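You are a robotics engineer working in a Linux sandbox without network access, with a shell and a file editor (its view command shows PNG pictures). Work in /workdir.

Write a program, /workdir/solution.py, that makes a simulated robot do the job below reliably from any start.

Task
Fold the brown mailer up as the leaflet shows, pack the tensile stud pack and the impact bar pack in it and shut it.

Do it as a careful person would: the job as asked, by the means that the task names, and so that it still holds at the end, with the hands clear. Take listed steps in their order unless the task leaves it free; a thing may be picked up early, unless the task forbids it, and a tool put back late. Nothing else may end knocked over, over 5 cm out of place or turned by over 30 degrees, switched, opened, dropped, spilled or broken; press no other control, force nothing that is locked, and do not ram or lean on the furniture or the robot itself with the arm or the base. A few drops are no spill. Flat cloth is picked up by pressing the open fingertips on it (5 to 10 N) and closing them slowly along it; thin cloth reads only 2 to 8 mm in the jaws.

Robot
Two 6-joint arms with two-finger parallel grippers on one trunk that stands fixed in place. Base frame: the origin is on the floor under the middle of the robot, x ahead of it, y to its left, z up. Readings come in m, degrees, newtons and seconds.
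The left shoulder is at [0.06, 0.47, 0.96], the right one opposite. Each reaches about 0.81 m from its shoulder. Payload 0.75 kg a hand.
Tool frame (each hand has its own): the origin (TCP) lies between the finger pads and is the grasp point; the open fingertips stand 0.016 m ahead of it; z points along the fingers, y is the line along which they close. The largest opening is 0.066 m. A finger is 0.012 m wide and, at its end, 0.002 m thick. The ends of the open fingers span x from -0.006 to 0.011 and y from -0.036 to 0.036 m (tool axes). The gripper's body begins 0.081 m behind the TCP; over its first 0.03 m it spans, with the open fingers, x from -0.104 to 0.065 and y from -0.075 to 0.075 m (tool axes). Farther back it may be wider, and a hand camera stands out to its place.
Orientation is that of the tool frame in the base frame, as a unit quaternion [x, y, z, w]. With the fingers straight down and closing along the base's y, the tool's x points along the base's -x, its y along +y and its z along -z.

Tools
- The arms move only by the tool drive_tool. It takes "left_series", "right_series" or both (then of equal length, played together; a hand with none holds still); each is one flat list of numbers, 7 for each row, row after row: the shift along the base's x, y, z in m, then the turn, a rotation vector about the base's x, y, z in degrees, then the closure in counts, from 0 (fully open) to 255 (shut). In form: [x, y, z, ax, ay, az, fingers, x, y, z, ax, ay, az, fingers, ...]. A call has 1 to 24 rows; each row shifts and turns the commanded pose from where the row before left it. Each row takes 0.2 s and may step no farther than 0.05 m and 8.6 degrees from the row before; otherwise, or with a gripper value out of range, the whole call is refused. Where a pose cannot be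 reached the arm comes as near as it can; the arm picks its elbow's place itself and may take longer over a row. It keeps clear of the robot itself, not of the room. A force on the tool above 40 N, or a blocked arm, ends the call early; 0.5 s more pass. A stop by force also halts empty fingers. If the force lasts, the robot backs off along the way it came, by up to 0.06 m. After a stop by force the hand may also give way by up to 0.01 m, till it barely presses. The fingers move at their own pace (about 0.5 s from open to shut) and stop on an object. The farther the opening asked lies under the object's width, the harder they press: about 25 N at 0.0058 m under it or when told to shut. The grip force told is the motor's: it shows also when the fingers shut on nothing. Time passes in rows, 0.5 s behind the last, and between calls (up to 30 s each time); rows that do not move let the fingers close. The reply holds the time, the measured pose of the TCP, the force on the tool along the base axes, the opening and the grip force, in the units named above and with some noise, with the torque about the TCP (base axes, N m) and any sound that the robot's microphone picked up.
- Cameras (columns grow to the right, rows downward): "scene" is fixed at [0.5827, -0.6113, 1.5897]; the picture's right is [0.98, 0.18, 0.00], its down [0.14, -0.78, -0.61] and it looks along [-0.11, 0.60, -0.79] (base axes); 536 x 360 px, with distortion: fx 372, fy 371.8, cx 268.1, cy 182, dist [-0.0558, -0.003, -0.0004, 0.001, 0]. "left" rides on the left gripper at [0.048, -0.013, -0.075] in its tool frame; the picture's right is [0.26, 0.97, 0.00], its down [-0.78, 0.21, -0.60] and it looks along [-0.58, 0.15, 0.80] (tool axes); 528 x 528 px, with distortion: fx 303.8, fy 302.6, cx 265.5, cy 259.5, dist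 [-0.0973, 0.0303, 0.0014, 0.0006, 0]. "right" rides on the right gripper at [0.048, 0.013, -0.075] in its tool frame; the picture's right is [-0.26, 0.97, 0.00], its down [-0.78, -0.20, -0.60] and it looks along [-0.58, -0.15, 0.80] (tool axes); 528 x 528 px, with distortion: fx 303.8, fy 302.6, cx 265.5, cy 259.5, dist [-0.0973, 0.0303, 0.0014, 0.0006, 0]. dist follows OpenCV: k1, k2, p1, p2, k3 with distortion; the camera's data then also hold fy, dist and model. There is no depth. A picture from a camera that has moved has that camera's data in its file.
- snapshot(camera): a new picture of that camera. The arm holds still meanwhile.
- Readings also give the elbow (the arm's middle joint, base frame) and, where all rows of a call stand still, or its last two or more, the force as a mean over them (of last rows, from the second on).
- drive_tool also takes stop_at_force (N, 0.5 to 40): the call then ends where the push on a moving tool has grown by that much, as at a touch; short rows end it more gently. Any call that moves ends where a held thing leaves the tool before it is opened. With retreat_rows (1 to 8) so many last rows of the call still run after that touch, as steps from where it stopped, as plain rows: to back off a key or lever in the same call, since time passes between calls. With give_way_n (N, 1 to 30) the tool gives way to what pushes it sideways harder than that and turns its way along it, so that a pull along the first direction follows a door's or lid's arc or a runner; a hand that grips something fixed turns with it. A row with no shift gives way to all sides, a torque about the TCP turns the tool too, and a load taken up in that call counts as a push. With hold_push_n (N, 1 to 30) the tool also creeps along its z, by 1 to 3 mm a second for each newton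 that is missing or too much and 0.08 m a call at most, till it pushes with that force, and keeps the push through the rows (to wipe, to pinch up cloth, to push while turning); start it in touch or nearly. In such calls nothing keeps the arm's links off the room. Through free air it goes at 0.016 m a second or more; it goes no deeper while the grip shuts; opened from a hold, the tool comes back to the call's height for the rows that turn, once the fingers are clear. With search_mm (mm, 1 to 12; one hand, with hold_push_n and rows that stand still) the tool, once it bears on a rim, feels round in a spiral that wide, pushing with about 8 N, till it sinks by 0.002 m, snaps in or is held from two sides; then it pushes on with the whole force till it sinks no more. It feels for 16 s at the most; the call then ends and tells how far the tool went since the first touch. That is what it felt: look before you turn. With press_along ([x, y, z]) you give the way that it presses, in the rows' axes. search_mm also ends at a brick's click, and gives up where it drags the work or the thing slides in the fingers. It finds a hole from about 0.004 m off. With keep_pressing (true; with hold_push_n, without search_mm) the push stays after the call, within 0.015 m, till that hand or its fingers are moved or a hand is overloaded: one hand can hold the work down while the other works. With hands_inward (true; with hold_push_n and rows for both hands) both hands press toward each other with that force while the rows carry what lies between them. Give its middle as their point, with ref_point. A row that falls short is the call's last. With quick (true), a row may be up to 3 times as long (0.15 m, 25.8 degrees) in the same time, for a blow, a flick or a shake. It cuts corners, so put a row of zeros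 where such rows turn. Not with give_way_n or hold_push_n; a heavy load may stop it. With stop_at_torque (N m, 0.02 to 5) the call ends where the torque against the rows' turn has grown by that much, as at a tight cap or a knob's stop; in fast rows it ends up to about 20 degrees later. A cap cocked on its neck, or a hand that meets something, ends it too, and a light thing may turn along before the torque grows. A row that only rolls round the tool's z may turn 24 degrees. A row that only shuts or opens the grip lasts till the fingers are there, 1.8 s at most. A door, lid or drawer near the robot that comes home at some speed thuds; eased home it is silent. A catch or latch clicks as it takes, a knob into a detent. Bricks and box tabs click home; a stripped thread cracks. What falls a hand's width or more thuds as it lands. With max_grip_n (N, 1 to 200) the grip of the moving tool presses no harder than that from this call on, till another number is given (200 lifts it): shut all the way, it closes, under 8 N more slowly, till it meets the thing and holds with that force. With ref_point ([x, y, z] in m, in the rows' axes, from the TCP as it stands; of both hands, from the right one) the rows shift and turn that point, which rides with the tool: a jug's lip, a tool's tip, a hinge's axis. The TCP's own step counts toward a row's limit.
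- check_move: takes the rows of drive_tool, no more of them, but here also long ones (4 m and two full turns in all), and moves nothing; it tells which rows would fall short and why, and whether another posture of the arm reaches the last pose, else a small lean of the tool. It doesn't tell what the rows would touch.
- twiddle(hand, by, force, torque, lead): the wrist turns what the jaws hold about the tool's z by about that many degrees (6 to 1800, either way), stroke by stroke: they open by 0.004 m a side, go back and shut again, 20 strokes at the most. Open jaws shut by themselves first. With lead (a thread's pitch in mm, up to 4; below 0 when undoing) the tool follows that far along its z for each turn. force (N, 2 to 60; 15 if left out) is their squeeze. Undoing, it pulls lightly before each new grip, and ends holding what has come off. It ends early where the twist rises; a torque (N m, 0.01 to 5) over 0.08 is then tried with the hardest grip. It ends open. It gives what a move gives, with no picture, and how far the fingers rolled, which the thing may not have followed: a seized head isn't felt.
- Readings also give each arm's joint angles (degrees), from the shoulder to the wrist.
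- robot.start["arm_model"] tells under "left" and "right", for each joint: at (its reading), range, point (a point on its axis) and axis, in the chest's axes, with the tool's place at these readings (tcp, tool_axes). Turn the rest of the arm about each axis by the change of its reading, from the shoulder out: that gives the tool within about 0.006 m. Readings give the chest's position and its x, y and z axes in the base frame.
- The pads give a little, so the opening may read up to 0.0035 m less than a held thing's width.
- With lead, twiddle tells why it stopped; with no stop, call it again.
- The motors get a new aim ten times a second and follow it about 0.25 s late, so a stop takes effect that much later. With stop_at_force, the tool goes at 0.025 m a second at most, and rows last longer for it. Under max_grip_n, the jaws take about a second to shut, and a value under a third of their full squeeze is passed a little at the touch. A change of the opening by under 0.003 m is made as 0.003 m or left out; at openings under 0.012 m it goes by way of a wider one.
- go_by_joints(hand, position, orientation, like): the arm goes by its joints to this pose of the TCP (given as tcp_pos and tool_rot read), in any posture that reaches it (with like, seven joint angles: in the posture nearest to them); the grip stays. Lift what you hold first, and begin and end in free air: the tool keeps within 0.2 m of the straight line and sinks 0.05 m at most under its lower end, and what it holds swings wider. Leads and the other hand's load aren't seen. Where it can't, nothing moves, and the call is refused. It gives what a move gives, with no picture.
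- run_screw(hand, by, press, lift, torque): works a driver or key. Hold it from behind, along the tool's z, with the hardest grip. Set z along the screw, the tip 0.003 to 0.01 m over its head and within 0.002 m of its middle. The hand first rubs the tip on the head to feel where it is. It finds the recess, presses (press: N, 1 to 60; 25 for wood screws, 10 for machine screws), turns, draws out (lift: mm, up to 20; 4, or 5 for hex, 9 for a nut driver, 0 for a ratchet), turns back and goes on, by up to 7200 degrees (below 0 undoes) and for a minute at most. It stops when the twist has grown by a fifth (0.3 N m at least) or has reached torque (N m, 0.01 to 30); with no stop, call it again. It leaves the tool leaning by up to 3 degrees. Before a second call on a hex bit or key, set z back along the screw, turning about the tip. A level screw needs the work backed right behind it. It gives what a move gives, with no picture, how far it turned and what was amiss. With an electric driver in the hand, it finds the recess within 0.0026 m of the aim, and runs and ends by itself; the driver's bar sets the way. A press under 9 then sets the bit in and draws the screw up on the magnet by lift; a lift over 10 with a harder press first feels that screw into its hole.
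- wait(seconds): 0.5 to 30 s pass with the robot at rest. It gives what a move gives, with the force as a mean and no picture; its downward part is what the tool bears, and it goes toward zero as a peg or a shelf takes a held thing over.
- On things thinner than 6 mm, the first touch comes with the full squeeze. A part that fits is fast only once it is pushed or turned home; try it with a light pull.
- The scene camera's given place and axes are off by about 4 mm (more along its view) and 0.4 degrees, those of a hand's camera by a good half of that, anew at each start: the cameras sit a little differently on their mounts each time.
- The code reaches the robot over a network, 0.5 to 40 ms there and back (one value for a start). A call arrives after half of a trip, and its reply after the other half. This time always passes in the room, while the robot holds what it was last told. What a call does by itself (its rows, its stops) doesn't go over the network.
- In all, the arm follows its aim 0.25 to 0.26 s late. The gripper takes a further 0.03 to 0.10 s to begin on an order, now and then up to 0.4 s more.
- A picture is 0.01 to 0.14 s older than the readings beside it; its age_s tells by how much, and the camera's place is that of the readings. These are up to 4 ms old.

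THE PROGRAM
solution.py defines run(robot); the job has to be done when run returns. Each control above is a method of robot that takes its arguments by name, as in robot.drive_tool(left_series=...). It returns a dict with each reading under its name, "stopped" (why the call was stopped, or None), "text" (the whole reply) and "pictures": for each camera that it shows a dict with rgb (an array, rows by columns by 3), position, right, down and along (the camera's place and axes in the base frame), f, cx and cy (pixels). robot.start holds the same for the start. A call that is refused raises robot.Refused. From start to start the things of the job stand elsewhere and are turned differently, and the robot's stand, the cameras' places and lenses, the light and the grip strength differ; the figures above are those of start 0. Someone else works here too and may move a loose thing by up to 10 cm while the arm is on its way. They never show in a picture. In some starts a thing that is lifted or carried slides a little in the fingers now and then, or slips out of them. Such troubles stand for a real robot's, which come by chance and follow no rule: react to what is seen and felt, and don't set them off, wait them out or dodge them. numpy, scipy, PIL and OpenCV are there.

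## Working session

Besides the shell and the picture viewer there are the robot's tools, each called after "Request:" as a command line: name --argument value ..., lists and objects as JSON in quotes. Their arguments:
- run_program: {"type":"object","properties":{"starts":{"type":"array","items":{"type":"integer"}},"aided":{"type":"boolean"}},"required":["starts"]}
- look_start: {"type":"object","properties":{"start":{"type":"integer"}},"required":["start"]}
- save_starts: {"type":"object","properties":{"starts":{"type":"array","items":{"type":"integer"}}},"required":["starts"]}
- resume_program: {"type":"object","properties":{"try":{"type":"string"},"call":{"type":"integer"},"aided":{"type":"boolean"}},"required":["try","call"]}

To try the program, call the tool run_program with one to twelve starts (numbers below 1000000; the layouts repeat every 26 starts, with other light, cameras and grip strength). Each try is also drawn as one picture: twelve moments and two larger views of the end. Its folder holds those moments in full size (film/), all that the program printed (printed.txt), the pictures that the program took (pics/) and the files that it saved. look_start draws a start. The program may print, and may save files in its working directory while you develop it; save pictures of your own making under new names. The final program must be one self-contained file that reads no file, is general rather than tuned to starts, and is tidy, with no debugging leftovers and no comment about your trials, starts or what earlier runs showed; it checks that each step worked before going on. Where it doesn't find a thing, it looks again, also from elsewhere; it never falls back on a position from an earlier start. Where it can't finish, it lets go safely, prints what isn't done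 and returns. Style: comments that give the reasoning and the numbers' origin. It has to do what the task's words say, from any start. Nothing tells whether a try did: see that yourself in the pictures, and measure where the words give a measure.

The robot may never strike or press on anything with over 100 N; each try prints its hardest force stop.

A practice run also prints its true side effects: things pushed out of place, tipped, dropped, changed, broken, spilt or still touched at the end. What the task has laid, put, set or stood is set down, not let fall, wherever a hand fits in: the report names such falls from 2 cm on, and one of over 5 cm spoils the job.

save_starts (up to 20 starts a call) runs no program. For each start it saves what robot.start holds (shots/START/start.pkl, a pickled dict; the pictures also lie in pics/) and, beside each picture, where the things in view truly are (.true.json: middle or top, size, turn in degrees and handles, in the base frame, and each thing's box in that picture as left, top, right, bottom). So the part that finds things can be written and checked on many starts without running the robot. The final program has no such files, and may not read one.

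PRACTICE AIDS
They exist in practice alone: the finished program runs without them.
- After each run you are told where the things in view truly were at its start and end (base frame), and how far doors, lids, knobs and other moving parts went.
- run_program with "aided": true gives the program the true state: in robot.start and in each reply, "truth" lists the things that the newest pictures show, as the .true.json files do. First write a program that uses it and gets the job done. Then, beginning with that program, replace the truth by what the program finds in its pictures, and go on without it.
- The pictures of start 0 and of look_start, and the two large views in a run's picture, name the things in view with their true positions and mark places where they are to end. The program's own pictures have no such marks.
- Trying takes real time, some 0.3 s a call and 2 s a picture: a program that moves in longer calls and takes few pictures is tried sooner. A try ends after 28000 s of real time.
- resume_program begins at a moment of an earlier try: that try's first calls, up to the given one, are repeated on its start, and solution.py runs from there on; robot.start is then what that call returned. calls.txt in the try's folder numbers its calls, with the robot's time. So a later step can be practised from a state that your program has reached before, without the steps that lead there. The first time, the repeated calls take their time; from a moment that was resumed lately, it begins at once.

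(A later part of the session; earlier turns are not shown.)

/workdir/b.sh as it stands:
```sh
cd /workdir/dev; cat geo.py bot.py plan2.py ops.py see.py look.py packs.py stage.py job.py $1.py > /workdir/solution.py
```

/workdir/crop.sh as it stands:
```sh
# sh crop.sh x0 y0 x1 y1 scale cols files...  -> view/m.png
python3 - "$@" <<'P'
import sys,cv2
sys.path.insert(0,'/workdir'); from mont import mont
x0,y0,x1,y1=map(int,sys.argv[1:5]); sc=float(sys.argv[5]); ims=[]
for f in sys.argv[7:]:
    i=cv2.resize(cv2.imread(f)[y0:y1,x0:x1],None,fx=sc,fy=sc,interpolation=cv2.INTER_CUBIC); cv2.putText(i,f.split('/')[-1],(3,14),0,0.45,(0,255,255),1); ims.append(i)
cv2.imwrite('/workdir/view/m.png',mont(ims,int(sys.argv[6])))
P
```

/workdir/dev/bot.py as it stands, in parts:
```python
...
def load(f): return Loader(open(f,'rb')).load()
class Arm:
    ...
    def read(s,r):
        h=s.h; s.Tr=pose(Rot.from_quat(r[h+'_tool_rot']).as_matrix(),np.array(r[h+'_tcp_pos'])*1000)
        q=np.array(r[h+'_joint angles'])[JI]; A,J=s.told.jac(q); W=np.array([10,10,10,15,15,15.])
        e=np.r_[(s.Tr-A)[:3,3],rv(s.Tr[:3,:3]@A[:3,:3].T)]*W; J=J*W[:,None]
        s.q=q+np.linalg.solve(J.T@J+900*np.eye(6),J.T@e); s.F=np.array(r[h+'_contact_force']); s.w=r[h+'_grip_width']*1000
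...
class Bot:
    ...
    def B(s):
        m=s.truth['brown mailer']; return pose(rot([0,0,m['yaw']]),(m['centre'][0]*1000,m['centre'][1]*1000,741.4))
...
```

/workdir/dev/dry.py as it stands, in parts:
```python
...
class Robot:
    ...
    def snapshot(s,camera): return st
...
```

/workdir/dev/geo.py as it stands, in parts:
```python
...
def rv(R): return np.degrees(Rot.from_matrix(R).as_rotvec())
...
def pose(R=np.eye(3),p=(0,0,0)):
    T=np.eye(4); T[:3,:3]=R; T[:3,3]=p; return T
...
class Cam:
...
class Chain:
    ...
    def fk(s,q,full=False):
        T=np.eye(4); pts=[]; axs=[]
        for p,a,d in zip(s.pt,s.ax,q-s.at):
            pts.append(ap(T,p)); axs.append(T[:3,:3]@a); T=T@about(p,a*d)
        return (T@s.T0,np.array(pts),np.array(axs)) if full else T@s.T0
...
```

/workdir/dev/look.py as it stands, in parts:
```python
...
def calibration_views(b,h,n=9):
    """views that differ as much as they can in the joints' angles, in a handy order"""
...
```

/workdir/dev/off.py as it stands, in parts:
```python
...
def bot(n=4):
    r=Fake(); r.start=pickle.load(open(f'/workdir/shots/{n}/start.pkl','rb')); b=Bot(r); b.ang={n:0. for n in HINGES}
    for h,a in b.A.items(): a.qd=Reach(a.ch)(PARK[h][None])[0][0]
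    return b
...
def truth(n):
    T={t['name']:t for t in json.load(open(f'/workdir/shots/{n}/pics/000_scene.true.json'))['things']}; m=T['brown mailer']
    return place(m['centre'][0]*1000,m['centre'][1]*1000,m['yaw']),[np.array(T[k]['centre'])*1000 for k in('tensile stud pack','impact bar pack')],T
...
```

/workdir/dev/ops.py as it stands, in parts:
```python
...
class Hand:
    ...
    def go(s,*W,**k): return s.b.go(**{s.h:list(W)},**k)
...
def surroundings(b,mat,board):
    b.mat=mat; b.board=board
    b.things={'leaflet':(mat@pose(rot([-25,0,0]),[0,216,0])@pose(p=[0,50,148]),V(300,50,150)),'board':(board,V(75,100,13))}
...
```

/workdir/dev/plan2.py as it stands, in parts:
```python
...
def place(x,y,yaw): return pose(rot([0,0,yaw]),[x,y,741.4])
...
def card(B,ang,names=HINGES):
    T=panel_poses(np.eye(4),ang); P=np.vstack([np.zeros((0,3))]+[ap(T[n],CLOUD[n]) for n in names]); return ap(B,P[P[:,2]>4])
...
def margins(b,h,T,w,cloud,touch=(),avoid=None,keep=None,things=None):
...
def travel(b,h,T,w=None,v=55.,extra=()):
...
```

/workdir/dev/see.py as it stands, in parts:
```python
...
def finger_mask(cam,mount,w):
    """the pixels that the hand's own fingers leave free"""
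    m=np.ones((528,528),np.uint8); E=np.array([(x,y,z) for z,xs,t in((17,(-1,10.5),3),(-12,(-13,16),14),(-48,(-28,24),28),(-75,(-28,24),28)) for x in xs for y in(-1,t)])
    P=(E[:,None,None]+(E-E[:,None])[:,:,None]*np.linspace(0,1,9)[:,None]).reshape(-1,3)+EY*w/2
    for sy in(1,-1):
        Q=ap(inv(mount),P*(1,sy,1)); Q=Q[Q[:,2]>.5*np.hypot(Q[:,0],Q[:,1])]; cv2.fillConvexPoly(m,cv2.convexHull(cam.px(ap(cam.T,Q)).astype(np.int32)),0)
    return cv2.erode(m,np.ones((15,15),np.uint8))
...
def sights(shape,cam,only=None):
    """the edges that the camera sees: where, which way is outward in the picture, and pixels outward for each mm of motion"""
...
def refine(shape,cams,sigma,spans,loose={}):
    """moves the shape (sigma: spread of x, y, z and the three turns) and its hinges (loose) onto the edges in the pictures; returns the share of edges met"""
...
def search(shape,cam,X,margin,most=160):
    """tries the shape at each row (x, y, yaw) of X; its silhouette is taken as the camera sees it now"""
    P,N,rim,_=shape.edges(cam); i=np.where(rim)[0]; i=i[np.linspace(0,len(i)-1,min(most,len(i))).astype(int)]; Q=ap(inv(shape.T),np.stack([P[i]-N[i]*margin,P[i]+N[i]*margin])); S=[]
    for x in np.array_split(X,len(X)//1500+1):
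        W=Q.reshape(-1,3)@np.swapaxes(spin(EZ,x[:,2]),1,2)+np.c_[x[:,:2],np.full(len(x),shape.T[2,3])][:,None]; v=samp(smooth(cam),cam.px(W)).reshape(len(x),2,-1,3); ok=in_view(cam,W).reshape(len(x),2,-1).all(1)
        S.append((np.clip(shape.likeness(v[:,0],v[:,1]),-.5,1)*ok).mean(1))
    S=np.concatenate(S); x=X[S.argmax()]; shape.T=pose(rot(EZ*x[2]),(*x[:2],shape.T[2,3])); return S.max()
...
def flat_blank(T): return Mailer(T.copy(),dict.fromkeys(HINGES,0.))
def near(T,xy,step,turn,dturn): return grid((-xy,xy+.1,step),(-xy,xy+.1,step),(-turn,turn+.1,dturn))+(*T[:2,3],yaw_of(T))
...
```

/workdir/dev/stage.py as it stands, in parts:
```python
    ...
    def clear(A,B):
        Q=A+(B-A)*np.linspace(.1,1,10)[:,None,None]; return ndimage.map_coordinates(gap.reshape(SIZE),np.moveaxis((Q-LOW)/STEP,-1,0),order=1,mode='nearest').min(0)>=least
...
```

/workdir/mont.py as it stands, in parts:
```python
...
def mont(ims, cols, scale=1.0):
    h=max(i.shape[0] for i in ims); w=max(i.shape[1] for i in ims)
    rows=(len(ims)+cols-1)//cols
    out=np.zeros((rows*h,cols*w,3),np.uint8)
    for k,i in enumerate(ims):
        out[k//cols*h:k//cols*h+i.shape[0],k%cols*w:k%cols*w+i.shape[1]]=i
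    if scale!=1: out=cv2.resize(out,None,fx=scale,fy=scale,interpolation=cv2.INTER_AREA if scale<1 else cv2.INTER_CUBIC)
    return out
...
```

```bash
cd /workdir; cat > /tmp/s3.py <<'E'
exec(open('/workdir/dev/off.py').read())
for n,stop in((7,5),(8,10)):
    b=bot(n); B,_,_=truth(n); b.B0=B; surroundings(b,place(450,250,-45),place(600,-200,0)); h='left'; a=b.A[h]; rng=np.random.default_rng(1); print(a.ch.lim.T)
    Q=[]
    def drive(rows,**k): pass
    b.drive=drive; Arm.learn=lambda s:None; old=Arm.rowq
    def rowq(s,q): Q.append(q); return old(s,q)
    Arm.rowq=rowq
    for k,T in enumerate(calibration_views(b,h,10)):
        Q.clear(); travel(b,h,T,66,60); print(n,k,len(Q),a.qd.round(),T[:3,3].round())
        if k in(stop-1,stop-2):
            m=margins(b,h,np.array([a.ch.fk(q) for q in Q]),66,card(b.B0,b.ang))[0]
            for i in range(0,len(Q),2): print('    ',i,Q[i].round(),a.ch.fk(Q[i])[:3,3].round(),round(m['plate'][i]))
        b.go(**{h:pose(p=rng.normal(size=3)*8+[0,0,8])@a.goal},v=60)
        if k>=stop-1: break
    Arm.rowq=old
E
python3 /tmp/s3.py; cut -c1-100 runs/083_start7/calls.txt | tr '\n' ';' | sed 's/_tool//g'; echo;  cut -c1-100 runs/083_start8/calls.txt | tr '\n' ';' | sed 's/_tool//g'
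```

```text
[[-175. -104.    2. -175. -105. -175.]
 [ 175.   70.  178.  175.  126.  175.]]
7 0 26 [  5.  54.  70.  48. 103. 115.] [463. 291. 836.]
7 1 28 [ 69.  50.  55. -17. 104. 159.] [277.  55. 865.]
7 2 12 [ 71.  -5. 131. -23.  39. 146.] [217. 172. 902.]
7 3 38 [-18.  16. 141.  62.  63. 141.] [314. 387. 839.]
     0 [ 69.  -7. 131. -20.  42. 145.] [218. 187. 907.] 48
     2 [ 64.  -6. 132. -15.  43. 145.] [228. 206. 894.] 40
     4 [ 59.  -4. 132. -11.  44. 145.] [236. 225. 882.] 34
     6 [ 55.  -3. 133.  -6.  45. 145.] [241. 242. 872.] 31
     8 [ 50.  -2. 133.  -2.  47. 145.] [244. 259. 862.] 29
     10 [ 45.  -0. 134.   3.  48. 144.] [246. 273. 854.] 28
     12 [ 41.   1. 135.   7.  49. 144.] [246. 287. 848.] 28
     14 [ 36.   2. 135.  11.  50. 144.] [247. 298. 842.] 30
     16 [ 31.   3. 136.  16.  51. 144.] [247. 308. 837.] 32
     18 [ 26.   5. 136.  20.  52. 143.] [247. 316. 834.] 36
     20 [ 22.   6. 137.  25.  53. 143.] [249. 323. 832.] 41
     22 [ 17.   7. 137.  29.  55. 143.] [251. 329. 830.] 48
     24 [ 12.   8. 138.  34.  56. 143.] [255. 334. 830.] 56
     26 [  8.  10. 138.  38.  57. 142.] [260. 339. 830.] 67
     28 [  3.  11. 139.  42.  58. 142.] [267. 345. 831.] 74
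     30 [ -2.  12. 139.  47.  59. 142.] [275. 351. 832.] 74
     32 [ -6.  13. 140.  51.  60. 142.] [285. 359. 834.] 74
     34 [-11.  15. 140.  56.  62. 141.] [296. 369. 836.] 76
     36 [-16.  16. 141.  60.  63. 141.] [308. 380. 838.] 79
7 4 78 [115.  -0. 145. -55.  72.   1.] [124. 242. 901.]
     0 [-21.  10. 143.  58.  67. 145.] [303. 395. 867.] 76
     2 [-26.   1. 146.  53.  72. 147.] [273. 406. 893.] 65
     4 [-32.  -8. 150.  48.  77. 150.] [240. 412. 911.] 57
     6 [-27.  -8. 150.  45.  78. 145.] [227. 400. 909.] 52
     8 [-22.  -8. 150.  42.  78. 141.] [213. 390. 907.] 44
     10 [-17.  -9. 150.  40.  78. 136.] [199. 382. 906.] 38
     12 [-12.  -9. 150.  37.  79. 132.] [184. 376. 904.] 33
     14 [ -8. -10. 150.  35.  79. 127.] [170. 372. 902.] 31
     16 [ -3. -10. 150.  32.  80. 123.] [157. 371. 901.] 30
     18 [  2. -11. 150.  29.  80. 118.] [144. 371. 899.] 29
     20 [  7. -11. 150.  27.  80. 114.] [133. 372. 898.] 28
     22 [ 12. -11. 150.  24.  81. 109.] [123. 375. 897.] 28
     24 [ 17. -12. 150.  21.  81. 105.] [114. 379. 897.] 28
     26 [ 21. -12. 150.  19.  82. 100.] [106. 384. 896.] 27
     28 [ 26. -13. 150.  16.  82.  96.] [100. 389. 896.] 28
     30 [ 31. -13. 150.  13.  83.  91.] [ 96. 395. 896.] 28
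     32 [ 36. -14. 150.  11.  83.  87.] [ 93. 400. 896.] 29
     34 [ 41. -14. 150.   8.  83.  82.] [ 92. 405. 896.] 29
     36 [ 45. -14. 150.   6.  84.  78.] [ 92. 410. 897.] 31
     38 [ 50. -15. 150.   3.  84.  73.] [ 93. 415. 898.] 32
     40 [ 55. -15. 150.   0.  85.  69.] [ 95. 418. 899.] 33
     42 [ 60. -16. 150.  -2.  85.  64.] [ 98. 420. 901.] 35
     44 [ 65. -16. 150.  -5.  85.  60.] [102. 421. 902.] 37
     46 [ 70. -17. 150.  -8.  86.  55.] [106. 421. 905.] 40
     48 [ 74. -17. 150. -10.  86.  51.] [111. 419. 907.] 42
     50 [ 79. -17. 150. -13.  87.  46.] [115. 416. 910.] 45
     52 [ 84. -18. 150. -15.  87.  42.] [120. 412. 913.] 49
     54 [ 89. -18. 150. -18.  88.  37.] [123. 406. 916.] 52
     56 [ 94. -19. 150. -21.  88.  33.] [126. 399. 920.] 56
     58 [ 99. -19. 150. -23.  88.  28.] [128. 391. 924.] 61
     60 [103. -20. 150. -26.  89.  24.] [129. 382. 928.] 66
     62 [108. -20. 150. -29.  89.  19.] [129. 372. 933.] 71
     64 [113. -20. 150. -31.  90.  15.] [127. 362. 938.] 76
     66 [118. -21. 150. -34.  90.  10.] [123. 351. 943.] 82
     68 [123. -21. 150. -36.  90.   6.] [118. 340. 949.] 89
     70 [127. -22. 150. -39.  91.   1.] [111. 330. 955.] 96
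     72 [132. -22. 150. -42.  91.  -3.] [103. 319. 961.] 103
     74 [125. -13. 148. -47.  83.  -1.] [107. 286. 942.] 84
     76 [119.  -5. 146. -52.  75.   0.] [117. 255. 917.] 58
[[-175. -104.    2. -175. -105. -175.]
 [ 175.   70.  178.  175.  126.  175.]]
8 0 26 [ 12.  54.  64.  54. 103.  93.] [470. 225. 865.]
8 1 20 [ -6.  35. 121.  69.  73. 121.] [383. 323. 815.]
8 2 9 [ 17. -11. 146.  69.  37. 141.] [309. 279. 908.]
8 3 30 [ 88.  32.  79. -31.  82. 156.] [176.  17. 911.]
8 4 10 [ 85. -11. 136. -39.  37. 143.] [167. 152. 927.]
8 5 36 [103.  17. 116. -52.  79. -22.] [143. 133. 911.]
8 6 9 [ 91.  47.  61. -45. 106. -88.] [188.  14. 918.]
8 7 32 [  18.   50.   59.   32.  101. -135.] [468. 230. 863.]
8 8 14 [  18.    8.  147.   83.   40. -145.] [288. 261. 836.]
     0 [  17.   45.   67.   36.   98. -136.] [456. 230. 880.] 248
     2 [  17.   39.   79.   43.   89. -137.] [435. 213. 883.] 225
     4 [  17.   33.   91.   50.   80. -139.] [414. 202. 884.] 202
     6 [  17.   28.  103.   57.   71. -140.] [393. 199. 882.] 176
     8 [  18.   22.  116.   65.   63. -142.] [369. 204. 875.] 146
     10 [  18.   16.  128.   72.   54. -143.] [341. 219. 863.] 112
     12 [  18.   10.  140.   79.   45. -145.] [308. 245. 846.] 72
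8 9 71 [  92.  -11.  144.  -66.   37. -157.] [160. 161. 920.]
     0 [  19.    1.  151.   83.   41. -144.] [267. 260. 855.] 39
     2 [  10.   -5.  153.   76.   48. -144.] [264. 289. 877.] 50
     4 [   1.  -11.  156.   68.   54. -145.] [252. 317. 893.] 54
     6 [  -8.  -17.  158.   61.   61. -145.] [234. 342. 903.] 54
     8 [ -18.  -23.  161.   54.   67. -145.] [212. 362. 908.] 55
     10 [ -27.  -30.  163.   46.   74. -146.] [186. 378. 910.] 56
     12 [ -36.  -36.  165.   39.   80. -146.] [158. 388. 907.] 55
     14 [ -45.  -42.  168.   32.   87. -146.] [131. 393. 903.] 52
     16 [ -35.  -43.  167.   28.   87. -146.] [110. 390. 901.] 51
     18 [ -26.  -43.  167.   25.   88. -146.] [ 90. 391. 899.] 50
     20 [ -16.  -44.  166.   21.   89. -146.] [ 73. 398. 898.] 47
     22 [  -7.  -45.  166.   18.   90. -146.] [ 59. 407. 897.] 45
     24 [   3.  -45.  165.   15.   90. -146.] [ 50. 420. 897.] 44
     26 [  12.  -46.  165.   11.   91. -146.] [ 44. 433. 897.] 43
     28 [  22.  -47.  164.    8.   92. -146.] [ 43. 447. 898.] 42
     30 [  31.  -48.  164.    5.   92. -146.] [ 47. 459. 899.] 43
     32 [  41.  -48.  163.    1.   93. -146.] [ 54. 470. 901.] 44
     34 [  51.  -49.  163.   -2.   94. -146.] [ 64. 477. 904.] 45
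     36 [  60.  -50.  162.   -6.   94. -146.] [ 76. 481. 908.] 48
     38 [  70.  -51.  161.   -9.   95. -146.] [ 89. 480. 912.] 51
     40 [  79.  -51.  161.  -12.   96. -146.] [102. 476. 917.] 54
     42 [  89.  -52.  160.  -16.   96. -145.] [114. 467. 923.] 59
     44 [  98.  -53.  160.  -19.   97. -145.] [123. 455. 929.] 64
     46 [ 108.  -54.  159.  -22.   98. -145.] [129. 439. 936.] 70
     48 [ 117.  -54.  159.  -26.   98. -145.] [132. 422. 943.] 77
     50 [ 127.  -55.  158.  -29.   99. -145.] [130. 403. 952.] 85
     52 [ 137.  -56.  158.  -33.  100. -145.] [124. 385. 961.] 93
     54 [ 146.  -57.  157.  -36.  100. -145.] [113. 367. 970.] 102
     56 [ 156.  -57.  157.  -39.  101. -145.] [ 98. 351. 980.] 111
     58 [ 147.  -51.  155.  -43.   92. -147.] [ 89. 326. 984.] 115
     60 [ 137.  -44.  153.  -47.   83. -148.] [ 85. 297. 984.] 115
     62 [ 128.  -38.  151.  -51.   74. -150.] [ 88. 266. 981.] 112
     64 [ 119.  -31.  149.  -54.   65. -152.] [ 97. 235. 973.] 104
     66 [ 110.  -24.  147.  -58.   56. -154.] [112. 206. 961.] 91
     68 [ 101.  -18.  145.  -62.   46. -155.] [133. 180. 943.] 74
     70 [  92.  -11.  144.  -66.   37. -157.] [160. 161. 920.] 51
1 1.3 s go_by_joints;2 2.1 s go_by_joints;3 4.0 s drive;4 9.6 s drive;5 10.6 s drive;6 11.6 s wait;7 12.6 s drive;8 17.9 s drive;9 19.3 s drive;10 20.3 s wait;11 21.3 s drive;12 24.2 s drive;13 25.3 s wait;14 26.2 s drive;15 31.6 s drive;16 35.0 s drive;17 36.0 s wait;18 36.9 s drive;19 42.4 s drive;20 43.3 s drive;21 46.9 s drive;
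1 0.8 s go_by_joints;2 1.6 s go_by_joints;3 5.2 s drive;4 10.7 s drive;5 11.6 s drive;6 12.6 s wait;7 13.5 s drive;8 18.1 s drive;9 19.1 s wait;10 20.0 s drive;11 22.4 s drive;12 23.4 s wait;13 24.4 s drive;14 29.7 s drive;15 31.5 s drive;16 32.5 s wait;17 33.4 s drive;18 36.0 s drive;19 37.0 s wait;20 37.7 s drive;21 43.0 s drive;22 46.0 s drive;23 47.0 s wait;24 47.7 s drive;25 50.0 s drive;26 51.1 s wait;27 51.8 s drive;28 57.1 s drive;29 59.3 s drive;30 60.3 s wait;31 61.2 s drive;32 64.6 s drive;33 65.6 s wait;34 66.7 s drive;35 69.5 s drive;36 74.9 s drive;37 75.6 s drive;
```

```bash
cd /workdir; ls runs/082_start0/pics | head -8; cat runs/082_start0/pics/$(ls runs/082_start0/pics | grep json | sed -n 3p) | head -c 600; echo; cat > /tmp/s4.py <<'E'
exec(open('/workdir/dev/off.py').read())
import glob
sys.path.insert(0,'/workdir'); from mont import mont
ims=[]
for n in(0,10):
    b=bot(n); B,_,_=truth(n)
    F=sorted(glob.glob(f'/workdir/runs/082_start{n}/pics/*.png')); F=[f for f in F if 'scene' not in f][:18]
    for f in F:
        j=json.load(open(f[:-4]+'.json')); j=j.get('camera',j) if isinstance(j.get('camera',None),dict) else j; h='left' if 'left' in f else 'right'; cam=Cam(dict(j,rgb=cv2.imread(f)[...,::-1])); cam.free=finger_mask(cam,b.A[h].HE,66)
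        M=flat_blank(B); sc=search(M,cam,near(B,64,8,9,3),7,100); T1=M.T.copy(); share=refine(M,[cam],(20,20,20,4,4,4),(14,9,6,4,3,2,2)); print(n,f[-13:],'%.2f %.2f'%(sc,share),M.count,M.seen,(T1-B)[:3,3],(M.T-B)[:3,3].round(),rv(M.T[:3,:3]@B[:3,:3].T).round(1))
        if not(share>.6 and M.count>60):
            im=cam.rgb[...,::-1].copy()
            for u in sights(M,cam)['u']: cv2.circle(im,tuple(u.astype(int)),1,(0,0,255),-1)
            ims.append(cv2.resize(im,(330,330),interpolation=cv2.INTER_AREA))
cv2.imwrite('/workdir/view/m.png',mont(ims,5))
E
python3 /tmp/s4.py
```

```text
000_left.json
000_left.png
000_right.json
000_right.png
000_scene.json
000_scene.png
004_scene.json
004_scene.png
{"position": [0.5827, -0.6113, 1.5897], "right": [0.9839, 0.179, 0.0], "down": [0.1415, -0.7779, -0.6122], "along": [-0.1096, 0.6023, -0.7907], "f": 372.0, "cx": 268.1, "cy": 182.0, "fy": 371.8, "dist": [-0.0558, -0.003, -0.0004, 0.001, 0], "model": "radial", "age_s": 0.04}
0 /000_left.png 0.51 0.99 265 268 [16.  8.  0.] [15.  1. -0.] [ 0.5 -3.4  3.5]
0 000_right.png 0.19 0.96 76 79 [ 24. -16.   0.] [ 20. -11.  -4.] [-1.5 -0.6 -2. ]
0 /008_left.png 0.31 0.92 198 215 [-8. 32.  0.] [  1.  12. -11.] [2.3 0.3 2.3]
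0 /011_left.png 0.33 0.35 77 220 [ 64. -16.   0.] [54. -3. -4.] [ 3.3 -0.3 -7. ]
0 /016_left.png 0.18 0.40 75 189 [0. 8. 0.] [  1.   6. -11.] [ 3.7 -5.4 -3.8]
0 /021_left.png 0.30 0.88 168 191 [ 24. -24.   0.] [  7. -19.   1.] [-2.8 -4.9  0.4]
0 /025_left.png 0.44 0.94 209 222 [-16. -32.   0.] [-19. -28.   2.] [-3.6  0.5 -1.4]
0 /032_left.png 0.43 0.94 212 225 [  0. -16.   0.] [ -3. -15.   8.] [-2.1 -1.3  1. ]
0 /037_left.png 0.25 0.93 153 165 [32. 32.  0.] [  1.   3. -18.] [4.5 0.1 2.6]
0 /042_left.png 0.38 0.90 219 243 [ 16. -24.   0.] [  3. -16.   3.] [-3.3 -4.5  0.5]
0 /048_left.png 0.31 0.41 81 197 [64.  8.  0.] [50. 26.  5.] [ 2.7 -2.6  4.1]
0 055_right.png 0.49 0.86 217 253 [ 8. 16.  0.] [-3. 10.  5.] [ 1.3 -0.3  0.2]
0 059_right.png 0.30 0.91 191 210 [8. 8. 0.] [3. 6. 7.] [ 1.2 -1.7 -1.6]
0 064_right.png 0.40 0.75 161 214 [  8. -56.   0.] [-11. -12. -10.] [-1.6  1.6 -0.5]
0 068_right.png 0.62 0.87 233 269 [-16.   0.   0.] [-13.   3.  -3.] [-0.5  1.2  0.6]
0 076_right.png 0.50 0.97 229 237 [-8. 16.  0.] [-10.  14.   5.] [1.5 0.3 0.8]
0 079_right.png 0.26 0.94 184 196 [8. 8. 0.] [ 2. 13. 11.] [ 2.3 -2.  -0.5]
0 083_right.png 0.47 1.00 233 233 [8. 0. 0.] [5. 6. 4.] [ 0.1 -1.1 -1.3]
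10 /000_left.png 0.46 0.96 239 250 [24. -8.  0.] [15. -7.  2.] [ 1.4 -3.5 -7.1]
10 000_right.png 0.12 0.96 55 57 [ 8. -8.  0.] [13. -5.  1.] [-0.3  0.4 -4.7]
10 /009_left.png 0.28 0.57 119 209 [  8. -24.   0.] [ -6. -27.   5.] [ 4.4  0.9 -9.4]
10 /013_left.png 0.33 0.87 199 229 [ 16. -24.   0.] [-16. -17.   1.] [ 5.4 -4.4 -8.1]
10 /017_left.png 0.21 0.34 74 216 [56. 40.  0.] [35. 13. 12.] [ 2.5  2.2 -9.6]
10 /022_left.png 0.21 0.66 108 163 [40. 32.  0.] [  1.  15. -12.] [ 1.1 -3.9 -8. ]
10 /026_left.png 0.21 0.46 73 160 [-8. 48.  0.] [-22.  20.  -6.] [ 3.2 -5.3 -4.7]
10 /033_left.png 0.18 0.87 164 189 [64. 32.  0.] [  4.  12. -23.] [ 0.4 -6.1 -6. ]
10 /037_left.png 0.36 0.96 208 217 [8. 0. 0.] [10. -6.  5.] [ 3.6 -6.6 -8.3]
10 /041_left.png 0.24 0.30 80 270 [48. 48.  0.] [49. 29.  5.] [ 0.1 -2.1 -7.1]
10 /046_left.png 0.23 0.27 69 253 [ 24. -64.   0.] [ 19. -81.  -1.] [ 1.2  1.2 -3.9]
10 054_right.png 0.23 0.88 223 252 [ 0. 16.  0.] [-0. 10. 17.] [ 2.9  3.8 -1.9]
10 058_right.png 0.31 0.88 224 256 [-24.   8.   0.] [-6. -0. 17.] [-0.9  4.4 -1.3]
10 062_right.png 0.28 0.83 122 147 [-8. -8.  0.] [-7. -8.  0.] [ 1.4  0.6 -4.5]
10 065_right.png 0.27 0.69 106 153 [ 8. 16.  0.] [-1.  1.  3.] [ 1.8  0.1 -7.9]
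10 070_right.png 0.39 0.80 182 228 [-24.  40.   0.] [ 1.  3. 10.] [ 0.2  4.5 -2.3]
10 074_right.png 0.31 0.96 248 258 [ 0. 24.  0.] [ 1.  8. 12.] [ 2.6  3.8 -2.3]
10 077_right.png 0.37 0.91 226 248 [-16.  16.   0.] [-4.  2. 14.] [-1.1  4.  -2.1]
```

```bash
cd /workdir; f(){ grep -v resync runs/082_start$1/log.txt | sed 's/ raw [0-9]* [0-9]*//; s/  */ /g; s/\[ /[/g' | cut -c1-190; }; f 7 | sed -n '4,200p' | grep -vE ' (top|eased) ' | head -75
```

```text
 left [0.2 0.2 0.2 -0.7 1.3 1.3] [5.5 -1.4 -0.3] [0. -0.3 0. ]
 right [-0.3 0.3 0.2 0.6 0.6 1.3] [2.6 -0.1 1.3] [0.1 -0.2 0. ]
mat [357. 217.] -45 board 1.00 [587. -94.] 14
76 look 0.93 708 err [0.4 0.1] 0.0 {}
MARK back call 76 t 0
===== back 0
plan pry left 0 {}
plan back left 14 {'body': 11}
plan hold right 3 {}
82 glance 0.93 439 472 [-0. -0.1] -0.0
87 hold w=0 r tip [-20.1 -45.9 3.4] err [-0.1 2.1 -0. ] P [0.5 -2.3 -14. ] box [-0. -0. -0.] -23.0 0
95 push w=66 l tip [-112.5 223.8 -1.1] err [-1. 0.4 0. ] P [3.5 -6.7 -8.6] box [0. -1. -0.] -23.0 0 back=0.0 lid=-0.0 bearL=0.0
97 pry w=66 l tip [-111.6 180.5 99.6] err [1.1 -7.9 0.7] P [0. -0.6 -0.5] box [-1. -1. -0.] -23.0 0 back=0.8 lid=2.7 bearL=-0.0
103 look 0.93 429 err [0.8 0.2] 0.1 {'back': (1, 2), 'lid': (3, -2)}
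111 push w=66 l tip [-115.1 226.4 -1.3] err [-3.6 3. 0.2] P [3.5 -9.8 -12.8] box [-1. -0. -0.] -23.0 0 back=-0.0 lid=1.6 bearL=0.0
113 pry w=66 l tip [-114.3 185.9 97.1] err [0.2 -3.2 -1.6] P [0.1 -3.4 -1.2] box [-1. -0. 1.] -23.0 0 back=24.6 lid=20.3 bearL=0.0
119 look 0.92 420 err [1. 0.] 0.2 {'back': (4, 2), 'lid': (3, -3)}
plan back left 13 {'body': 11}
123 lift w=0 l tip [-109.5 192.3 80.4] err [1.8 4.7 -0.7] P [2.8 -6.9 -8.1] box [1. -2. -0.] -24.0 0 back=20.1 lid=20.9 bearL=-0.0
124 up w=0 l tip [-111.6 76.2 144.3] err [-0.3 1.1 0.7] P [2.2 -4.5 -4.3] box [1. -2. 1.] -24.0 0 back=61.0 lid=36.0 bearL=-0.0
126 over 104.9 f 5 w=0 l tip [-34.5 47.9 48.6] err [0.5 -2.2 0.9] P [-0.7 -3.1 -0.9] box [1. -2. 1.] -24.0 0 back=104.5 lid=17.1 bearL=-0.0
127 over 115.4 f 6 w=0 l tip [-33.7 39.7 44.4] err [1.3 -0.6 0.2] P [1.4 -5.1 -5. ] box [1. -2. -0.] -24.0 0 back=115.6 lid=13.0 bearL=-0.0
128 over 124.5 f 6 w=0 l tip [-33.8 32.9 40.6] err [1.2 0.3 1. ] P [1. -4.9 -7. ] box [1. -2. -0.] -24.0 0 back=124.8 lid=0.7 bearL=-0.5
129 over 133.2 f 7 w=0 l tip [-34. 26.8 36. ] err [1. 0.1 1.5] P [2.4 -4.6 -8.7] box [1. -2. -0.] -24.0 0 back=133.9 lid=-15.6 bearL=-6.5
130 over 136.1 f 8 w=0 l tip [-34. 25. 34.3] err [1. 1. 2.8] P [3.3 -6.6 -13.8] box [1. -2. -0.] -24.0 0 back=136.8 lid=-20.7 bearL=-8.1
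131 over 138.3 f 10 w=0 l tip [-33.9 23.7 32.8] err [1.1 1.3 3.1] P [3.3 -7.7 -17.5] box [1. -2. -0.] -24.0 0 back=139.1 lid=-24.8 bearL=-9.6
132 over 139.9 f 12 w=0 l tip [-34. 22.6 31.9] err [1. 1.3 3.8] P [3.4 -7.4 -16. ] box [1. -2. -0.] -24.0 0 back=141.0 lid=-27.9 bearL=-12.8
133 over 141.3 f 15 w=0 l tip [-33.8 21.9 30.9] err [1.2 1.3 4. ] P [3.4 -8. -18.3] box [1. -2. -0.] -24.0 0 back=142.4 lid=-30.4 bearL=-16.1
134 over 142.0 f 17 w=0 l tip [-33.7 21.6 30.5] err [1.3 1. 3.5] P [2.8 -8.1 -19.4] box [1. -2. -0.] -24.0 0 back=143.0 lid=-31.4 bearL=-17.8
135 over 143.1 f 18 w=0 l tip [-33.9 21.1 29.6] err [1.1 0.5 2.7] P [1.7 -7.2 -18.1] box [1. -2. -0.] -24.0 0 back=144.3 lid=-33.7 bearL=-21.2
136 over 143.5 f 19 w=0 l tip [-33.8 20.8 29.4] err [1.2 0.3 2.5] P [2.4 -7.6 -18.5] box [1. -2. -0.] -24.0 0 back=144.8 lid=-34.4 bearL=-22.9
137 over 143.9 f 20 w=0 l tip [-33.9 20.6 29.1] err [1.1 0. 2.2] P [2.3 -7.7 -19.2] box [1. -2. -0.] -24.0 0 back=145.3 lid=-34.9 bearL=-24.3
139 held 143.1 w=0 l tip [-33.9 21.2 29.5] err [-0. 0.6 0.4] P [3.3 -7.8 -15.9] box [1. -2. -0.] -24.0 0 back=144.7 lid=-34.3 bearL=-24.4
148 look 0.90 641 err [0. -0.7] -0.3 {'back': (83, 0), 'lid': (-12, 0), 'bearL': (-11, 0), 'bearR': (-11, 0)}
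DONE back {'back': 83, 'bearR': -11, 'bearL': -11, 'lid': -12}
MARK front call 148 t 0
===== front 0
position front [(295, 125, -50), (385, 55, -86)]
move left 8 {} [295. 125.] -50
155 glance 0.90 364 405 [0.1 0. ] -0.1
158 pinched w=2 l tip [-60. 102.7 157.1] err [0. -0.3 -1.2] P [-4.9 2.5 7.4] box [-1. -1. 1.] -24.0 0
159 moved w=2 l tip [-61.4 103.2 156.7] err [-1.4 0.2 -1.7] P [0.8 -0.3 -1. ] box [-1. -0. 1.] -50.0 0
167 look 0.89 609 err [0.7 -0. ] 0.6 {}
moved [-0.74 -0.14] 0.5673096007965518
position front [(385, 55, -86)]
move left 3 {} [385. 55.] -86
173 glance 0.87 359 415 [0.5 0.4] -0.1
176 pinched w=2 l tip [-58.1 107.5 156.8] err [1.9 1.5 -0.5] P [-5.7 -0.6 5.3] box [1. 2. 1.] -49.0 0
177 moved w=2 l tip [-59.6 104.2 157.1] err [0.4 -1.8 -0.3] P [-2. -1.3 2.4] box [-1. -3. 1.] -86.0 0
185 look 0.90 795 err [-0.2 0.5] -0.0 {}
moved [-1.42 -2.42] -0.032722670589193176
front pry [32, 26, 22]
190 glance 0.92 467 507 [-0.6 0.2] 0.0
193 hold w=0 l tip [-6.8 0.2 1.6] err [0.2 0.2 -1.3] P [-5.3 -3.1 -13.6] box [-1. -0. -0.] -86.0 0
203 push w=66 r tip [37.5 -121.3 -0.5] err [2.5 -2.4 0.4] P [-0.2 10.6 0.9] box [-1. -0. -0.] -86.0 0 front=-0.0 fearR=0.3
205 pry w=66 r tip [47.2 -79.8 45.9] err [9.6 19.6 0.6] P [3. -1.6 2.9] box [-1. 1. -0.] -85.0 0 front=0.6 fearR=0.3
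211 look 0.90 478 err [-0.7 0.2] -0.2 {'front': (1, 0)}
219 push w=66 r tip [37.4 -120.8 -0.6] err [2.4 -1.9 0.2] P [-1.1 10.9 0.2] box [1. -0. -0.] -85.0 0 front=-0.0 fearR=0.3
221 pry w=66 r tip [49.6 -75.8 45.4] err [12.2 23.2 0.2] P [-0.5 -0.8 -0.5] box [1. -0. -0.] -85.0 0 front=0.0 fearR=0.3
227 look 0.90 477 err [-1. 0.6] -0.2 {'front': (0, 0)}
235 push w=66 r tip [37.2 -121. -0.5] err [2.2 -2.1 0.1] P [0. 10.4 1.5] box [1. -1. -0.] -85.0 0 front=-0.0 fearR=0.3
237 pry w=66 r tip [50. -77.6 44.7] err [12.6 21.4 -0.6] P [-0.3 -0.5 0.3] box [2. 0. -0.] -84.0 0 front=0.0 fearR=0.3
243 look 0.90 466 err [-1.5 1.1] -0.1 {'front': (0, 0)}
253 push w=66 r tip [37. -121.2 -0.6] err [2. -2.3 -0.1] P [-3. 12.1 -2.4] box [2. -1. -0.] -84.0 0 front=-0.0 fearR=0.3
255 pry w=66 r tip [51.5 -76. 44.4] err [14.4 23.5 -0.8] P [-0.8 -1.3 -1.4] box [2. -0. -0.] -83.0 0 front=0.0 fearR=0.3
261 look 0.89 457 err [-1.6 0.4] -0.5 {'front': (0, 1)}
271 push w=66 r tip [36.4 -120.7 -0.7] err [1.4 -1.8 0.1] P [2.4 9.3 5.7] box [2. -0. -0.] -83.0 0 front=-0.0 fearR=0.3
273 pry w=66 r tip [48.6 -76.3 43.9] err [12.2 22.6 -1.2] P [1.9 -2.3 2.9] box [2. -0. -0.] -83.0 0 front=0.1 fearR=0.3
279 look 0.88 440 err [-0.9 1. ] -0.3 {'front': (0, 0)}
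FAILED line 1051, in <lambda> line 569, in raise_front line 551, in until line 646, in need
lost 0.05
289 look 0.15 80 err [297.3 -141.1] 45.0 {'back': (80, 3)}
MARK front call 289 t 0
===== front 1
position front [(385, 65, -86)]
```

View /workdir/runs/082_start7/film.png

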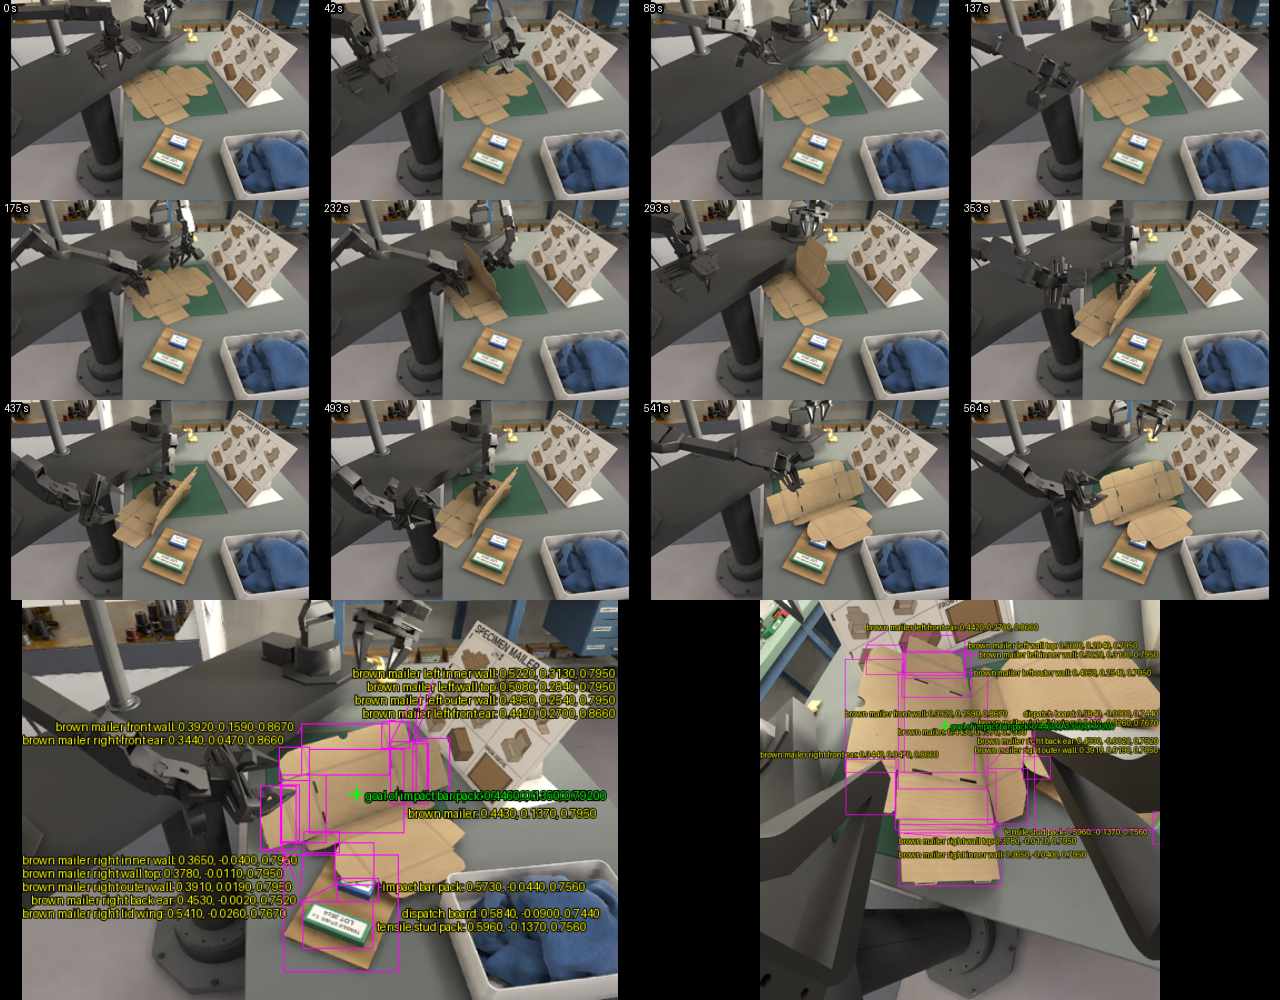

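```bash
cd /workdir; sed -n '276,292p' runs/082_start7/calls.txt | tr '\n' ';'; cat runs/082_start7/printed.txt | head; grep -n -A12 '^279' runs/082_start7/log.txt | cut -c1-150; ls runs/082_start7/film; cat > dev/e52.py <<'E'
def main(robot):
    r=robot.snapshot(camera='scene'); m=[t for t in r['truth'] if t['name']=='brown mailer']; print(m); print({k:robot.start[k] for k in('left_tcp_pos','right_tcp_pos','left_tool_rot','left_grip_width')})
E
sh b.sh e52
```

```text
276 492.0 s drive_tool;277 493.1 s wait;278 493.1 s snapshot;279 493.2 s snapshot;280 494.6 s drive_tool;281 496.4 s drive_tool;282 497.5 s drive_tool;283 499.3 s drive_tool;284 501.9 s drive_tool;285 503.4 s drive_tool;286 504.4 s wait;287 504.5 s snapshot;288 504.5 s snapshot;289 504.6 s snapshot;290 511.8 s drive_tool;291 515.2 s drive_tool;292 520.6 s drive_tool;98:279 look 0.88 440 err [-0.9  1. ] -0.3 {'front': (0, 0)}
99-FAILED line 1051, in <lambda> line 569, in raise_front line 551, in until line 646, in need
100-lost 0.05
101-289 look 0.15 80 err [ 297.3 -141.1] 45.0 {'back': (80, 3)}
102-MARK front call 289 t 0
103-===== front 1
104-position front [(385, 65, -86)]
105-move left 29 {'reach': 9, 'things': 2} [385.  65.] -86
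106-resync right 6.2 1.8
107-travel left {'reach': 9, 'things': 5}
108-resync left 8.1 0.8
109-296 glance 0.11 45 402 [-2.6 -4. ] 0.2
110-FAILED line 1033, in position line 640, in move_box line 801, in glance line 646, in need
00_0s.png
01_42s.png
02_88s.png
03_137s.png
04_175s.png
05_232s.png
06_293s.png
07_353s.png
08_437s.png
09_493s.png
10_541s.png
11_564s.png
```

Request:
resume_program --try "082_start7" --call 281 --aided true

```text
start 7: the program ran to its end; ended at 496 s after 1 calls; force stops 0; side effects: sp mailer is still touched; picture: runs/084_start7/film.png
truly, at the start (base frame, m): brown mailer middle [0.298, 0.138, 0.741], turned -23.0 degrees; tensile stud pack middle [0.596, -0.137, 0.756], turned -166.0 degrees; brown mailer inside top [0.299, 0.142, 0.743], turned -23.0 degrees; impact bar pack middle [0.573, -0.044, 0.756], turned -166.0 degrees; brown mailer right front ear middle [0.375, 0.008, 0.741], turned to -0.0 degrees (shut 90.0, open 0.0); brown mailer front wall middle [0.262, 0.054, 0.741], turned to 0.0 degrees (shut 90.0, open 0.0); brown mailer back wall middle [0.333, 0.222, 0.741], turned to -0.0 degrees (shut 90.0, open 0.0); brown mailer right outer wall middle [0.416, 0.088, 0.741], turned to 0.0 degrees (shut 90.0, open 0.0); brown mailer right wall top middle [0.446, 0.075, 0.741], turned to 0.0 degrees (shut 90.0, open 0.0); brown mailer right inner wall middle [0.476, 0.063, 0.741], turned to 0.0 degrees (shut 90.0, open 0.0); brown mailer right back ear middle [0.445, 0.173, 0.741], turned to 0.0 degrees (shut 90.0, open 0.0); brown mailer left back ear middle [0.22, 0.268, 0.741], turned to 0.0 degrees (shut 90.0, open 0.0); brown mailer left outer wall middle [0.18, 0.188, 0.741], turned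 to 0.0 degrees (shut 90.0, open 0.0); brown mailer lid middle [0.368, 0.304, 0.741], turned to -0.0 degrees (shut 90.0, open 0.0); dispatch board middle [0.584, -0.09, 0.744], turned -166.0 degrees; brown mailer left wall top middle [0.15, 0.201, 0.741], turned to 0.0 degrees (shut 90.0, open 0.0)
truly, at the end (base frame, m): brown mailer middle [0.371, 0.107, 0.785], turned -82.0 degrees; tensile stud pack middle [0.596, -0.137, 0.756], turned -166.0 degrees; brown mailer inside top [0.374, 0.107, 0.787], turned -82.0 degrees; impact bar pack middle [0.573, -0.044, 0.756], turned -166.0 degrees; brown mailer back wall middle [0.43, 0.109, 0.827], turned to 80.4 degrees (shut 90.0, open 0.0); brown mailer front wall middle [0.282, 0.098, 0.766], turned to 0.1 degrees (shut 90.0, open 0.0); brown mailer left outer wall middle [0.353, 0.232, 0.805], turned to 0.2 degrees (shut 90.0, open 0.0); brown mailer left back ear middle [0.418, 0.229, 0.845], turned to -10.9 degrees (shut 90.0, open 0.0); brown mailer left front ear middle [0.267, 0.217, 0.785], turned to 0.1 degrees (shut 90.0, open 0.0); brown mailer lid middle [0.441, 0.096, 0.915], turned to -13.0 degrees (shut 90.0, open 0.0); brown mailer right outer wall middle [0.388, -0.018, 0.766], turned to 0.3 degrees (shut 90.0, open 0.0); brown mailer left wall top middle [0.349, 0.264, 0.81], turned to -0.0 degrees (shut 90.0, open 0.0); brown mailer right back ear middle [0.452, -0.01, 0.807], turned to -10.9 degrees (shut 90.0, open 0.0); brown mailer right front ear middle [0.3, -0.022, 0.748], turned to 1.2 degrees (shut 90.0, open 0.0); brown mailer left lid wing middle [0.427, 0.203, 0.933], turned to -0.8 degrees (shut 90.0, open 0.0); brown mailer right wall top middle [0.393, -0.05, 0.761], turned to 0.0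 degrees (shut 90.0, open 0.0)
truly, parts that move: brown mailer right front ear turns from 90 (shut) to 0 (open) degrees: -0 at the start, -0 to 1.2 on the way, 1.2 at the end; brown mailer front wall turns from 90 (shut) to 0 (open) degrees: 0 at the start, 0 to 1.3 on the way, 0.1 at the end; brown mailer back wall turns from 90 (shut) to 0 (open) degrees: -0 at the start, -0 to 145.3 on the way, 80.4 at the end; brown mailer right outer wall turns from 90 (shut) to 0 (open) degrees: 0 at the start, 0 to 0.4 on the way, 0.3 at the end; brown mailer right wall top turns from 90 (shut) to 0 (open) degrees: 0 at the start, 0 to 0 on the way, 0 at the end; brown mailer right inner wall turns from 90 (shut) to 0 (open) degrees: 0 at the start, 0 to 0 on the way, -0 at the end; brown mailer right back ear turns from 90 (shut) to 0 (open) degrees: 0 at the start, -24.6 to 0 on the way, -10.9 at the end; brown mailer left back ear turns from 90 (shut) to 0 (open) degrees: 0 at the start, -24.6 to 0 on the way, -10.9 at the end
[{'name': 'brown mailer', 'centre': [0.371, 0.107, 0.785], 'size': [0.196, 0.123, 0.003], 'yaw': -82.0, 'tilt': 15, 'foot_top_z': [0.756, 0.815]}]
{'left_tcp_pos': [0.3589, 0.1227, 0.803], 'right_tcp_pos': [0.4057, -0.1922, 0.9079], 'left_tool_rot': [0.915, 0.148, 0.06, 0.371], 'left_grip_width': 0.0101}
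```

```bash
cd /workdir; d=$(ls -d runs/* | tail -1); cat $d/printed.txt | cut -c1-600; sh crop.sh 120 20 420 260 1.4 3 runs/082_start7/pics/279_scene.png $d/pics/*scene.png runs/082_start7/pics/289_scene.png
```

```text
[{'name': 'brown mailer', 'centre': [0.371, 0.107, 0.785], 'size': [0.196, 0.123, 0.003], 'yaw': -82.0, 'tilt': 15, 'foot_top_z': [0.756, 0.815]}]
{'left_tcp_pos': [0.3589, 0.1227, 0.803], 'right_tcp_pos': [0.4057, -0.1922, 0.9079], 'left_tool_rot': [0.915, 0.148, 0.06, 0.371], 'left_grip_width': 0.0101}[ WARN:0@0.007] global loadsave.cpp:275 findDecoder imread_('runs/082_start7/pics/279_scene.png'): can't open/read file: check file path/integrity
Traceback (most recent call last):
  File "<stdin>", line 5, in <module>
TypeError: 'NoneType' object is not subscriptable
```

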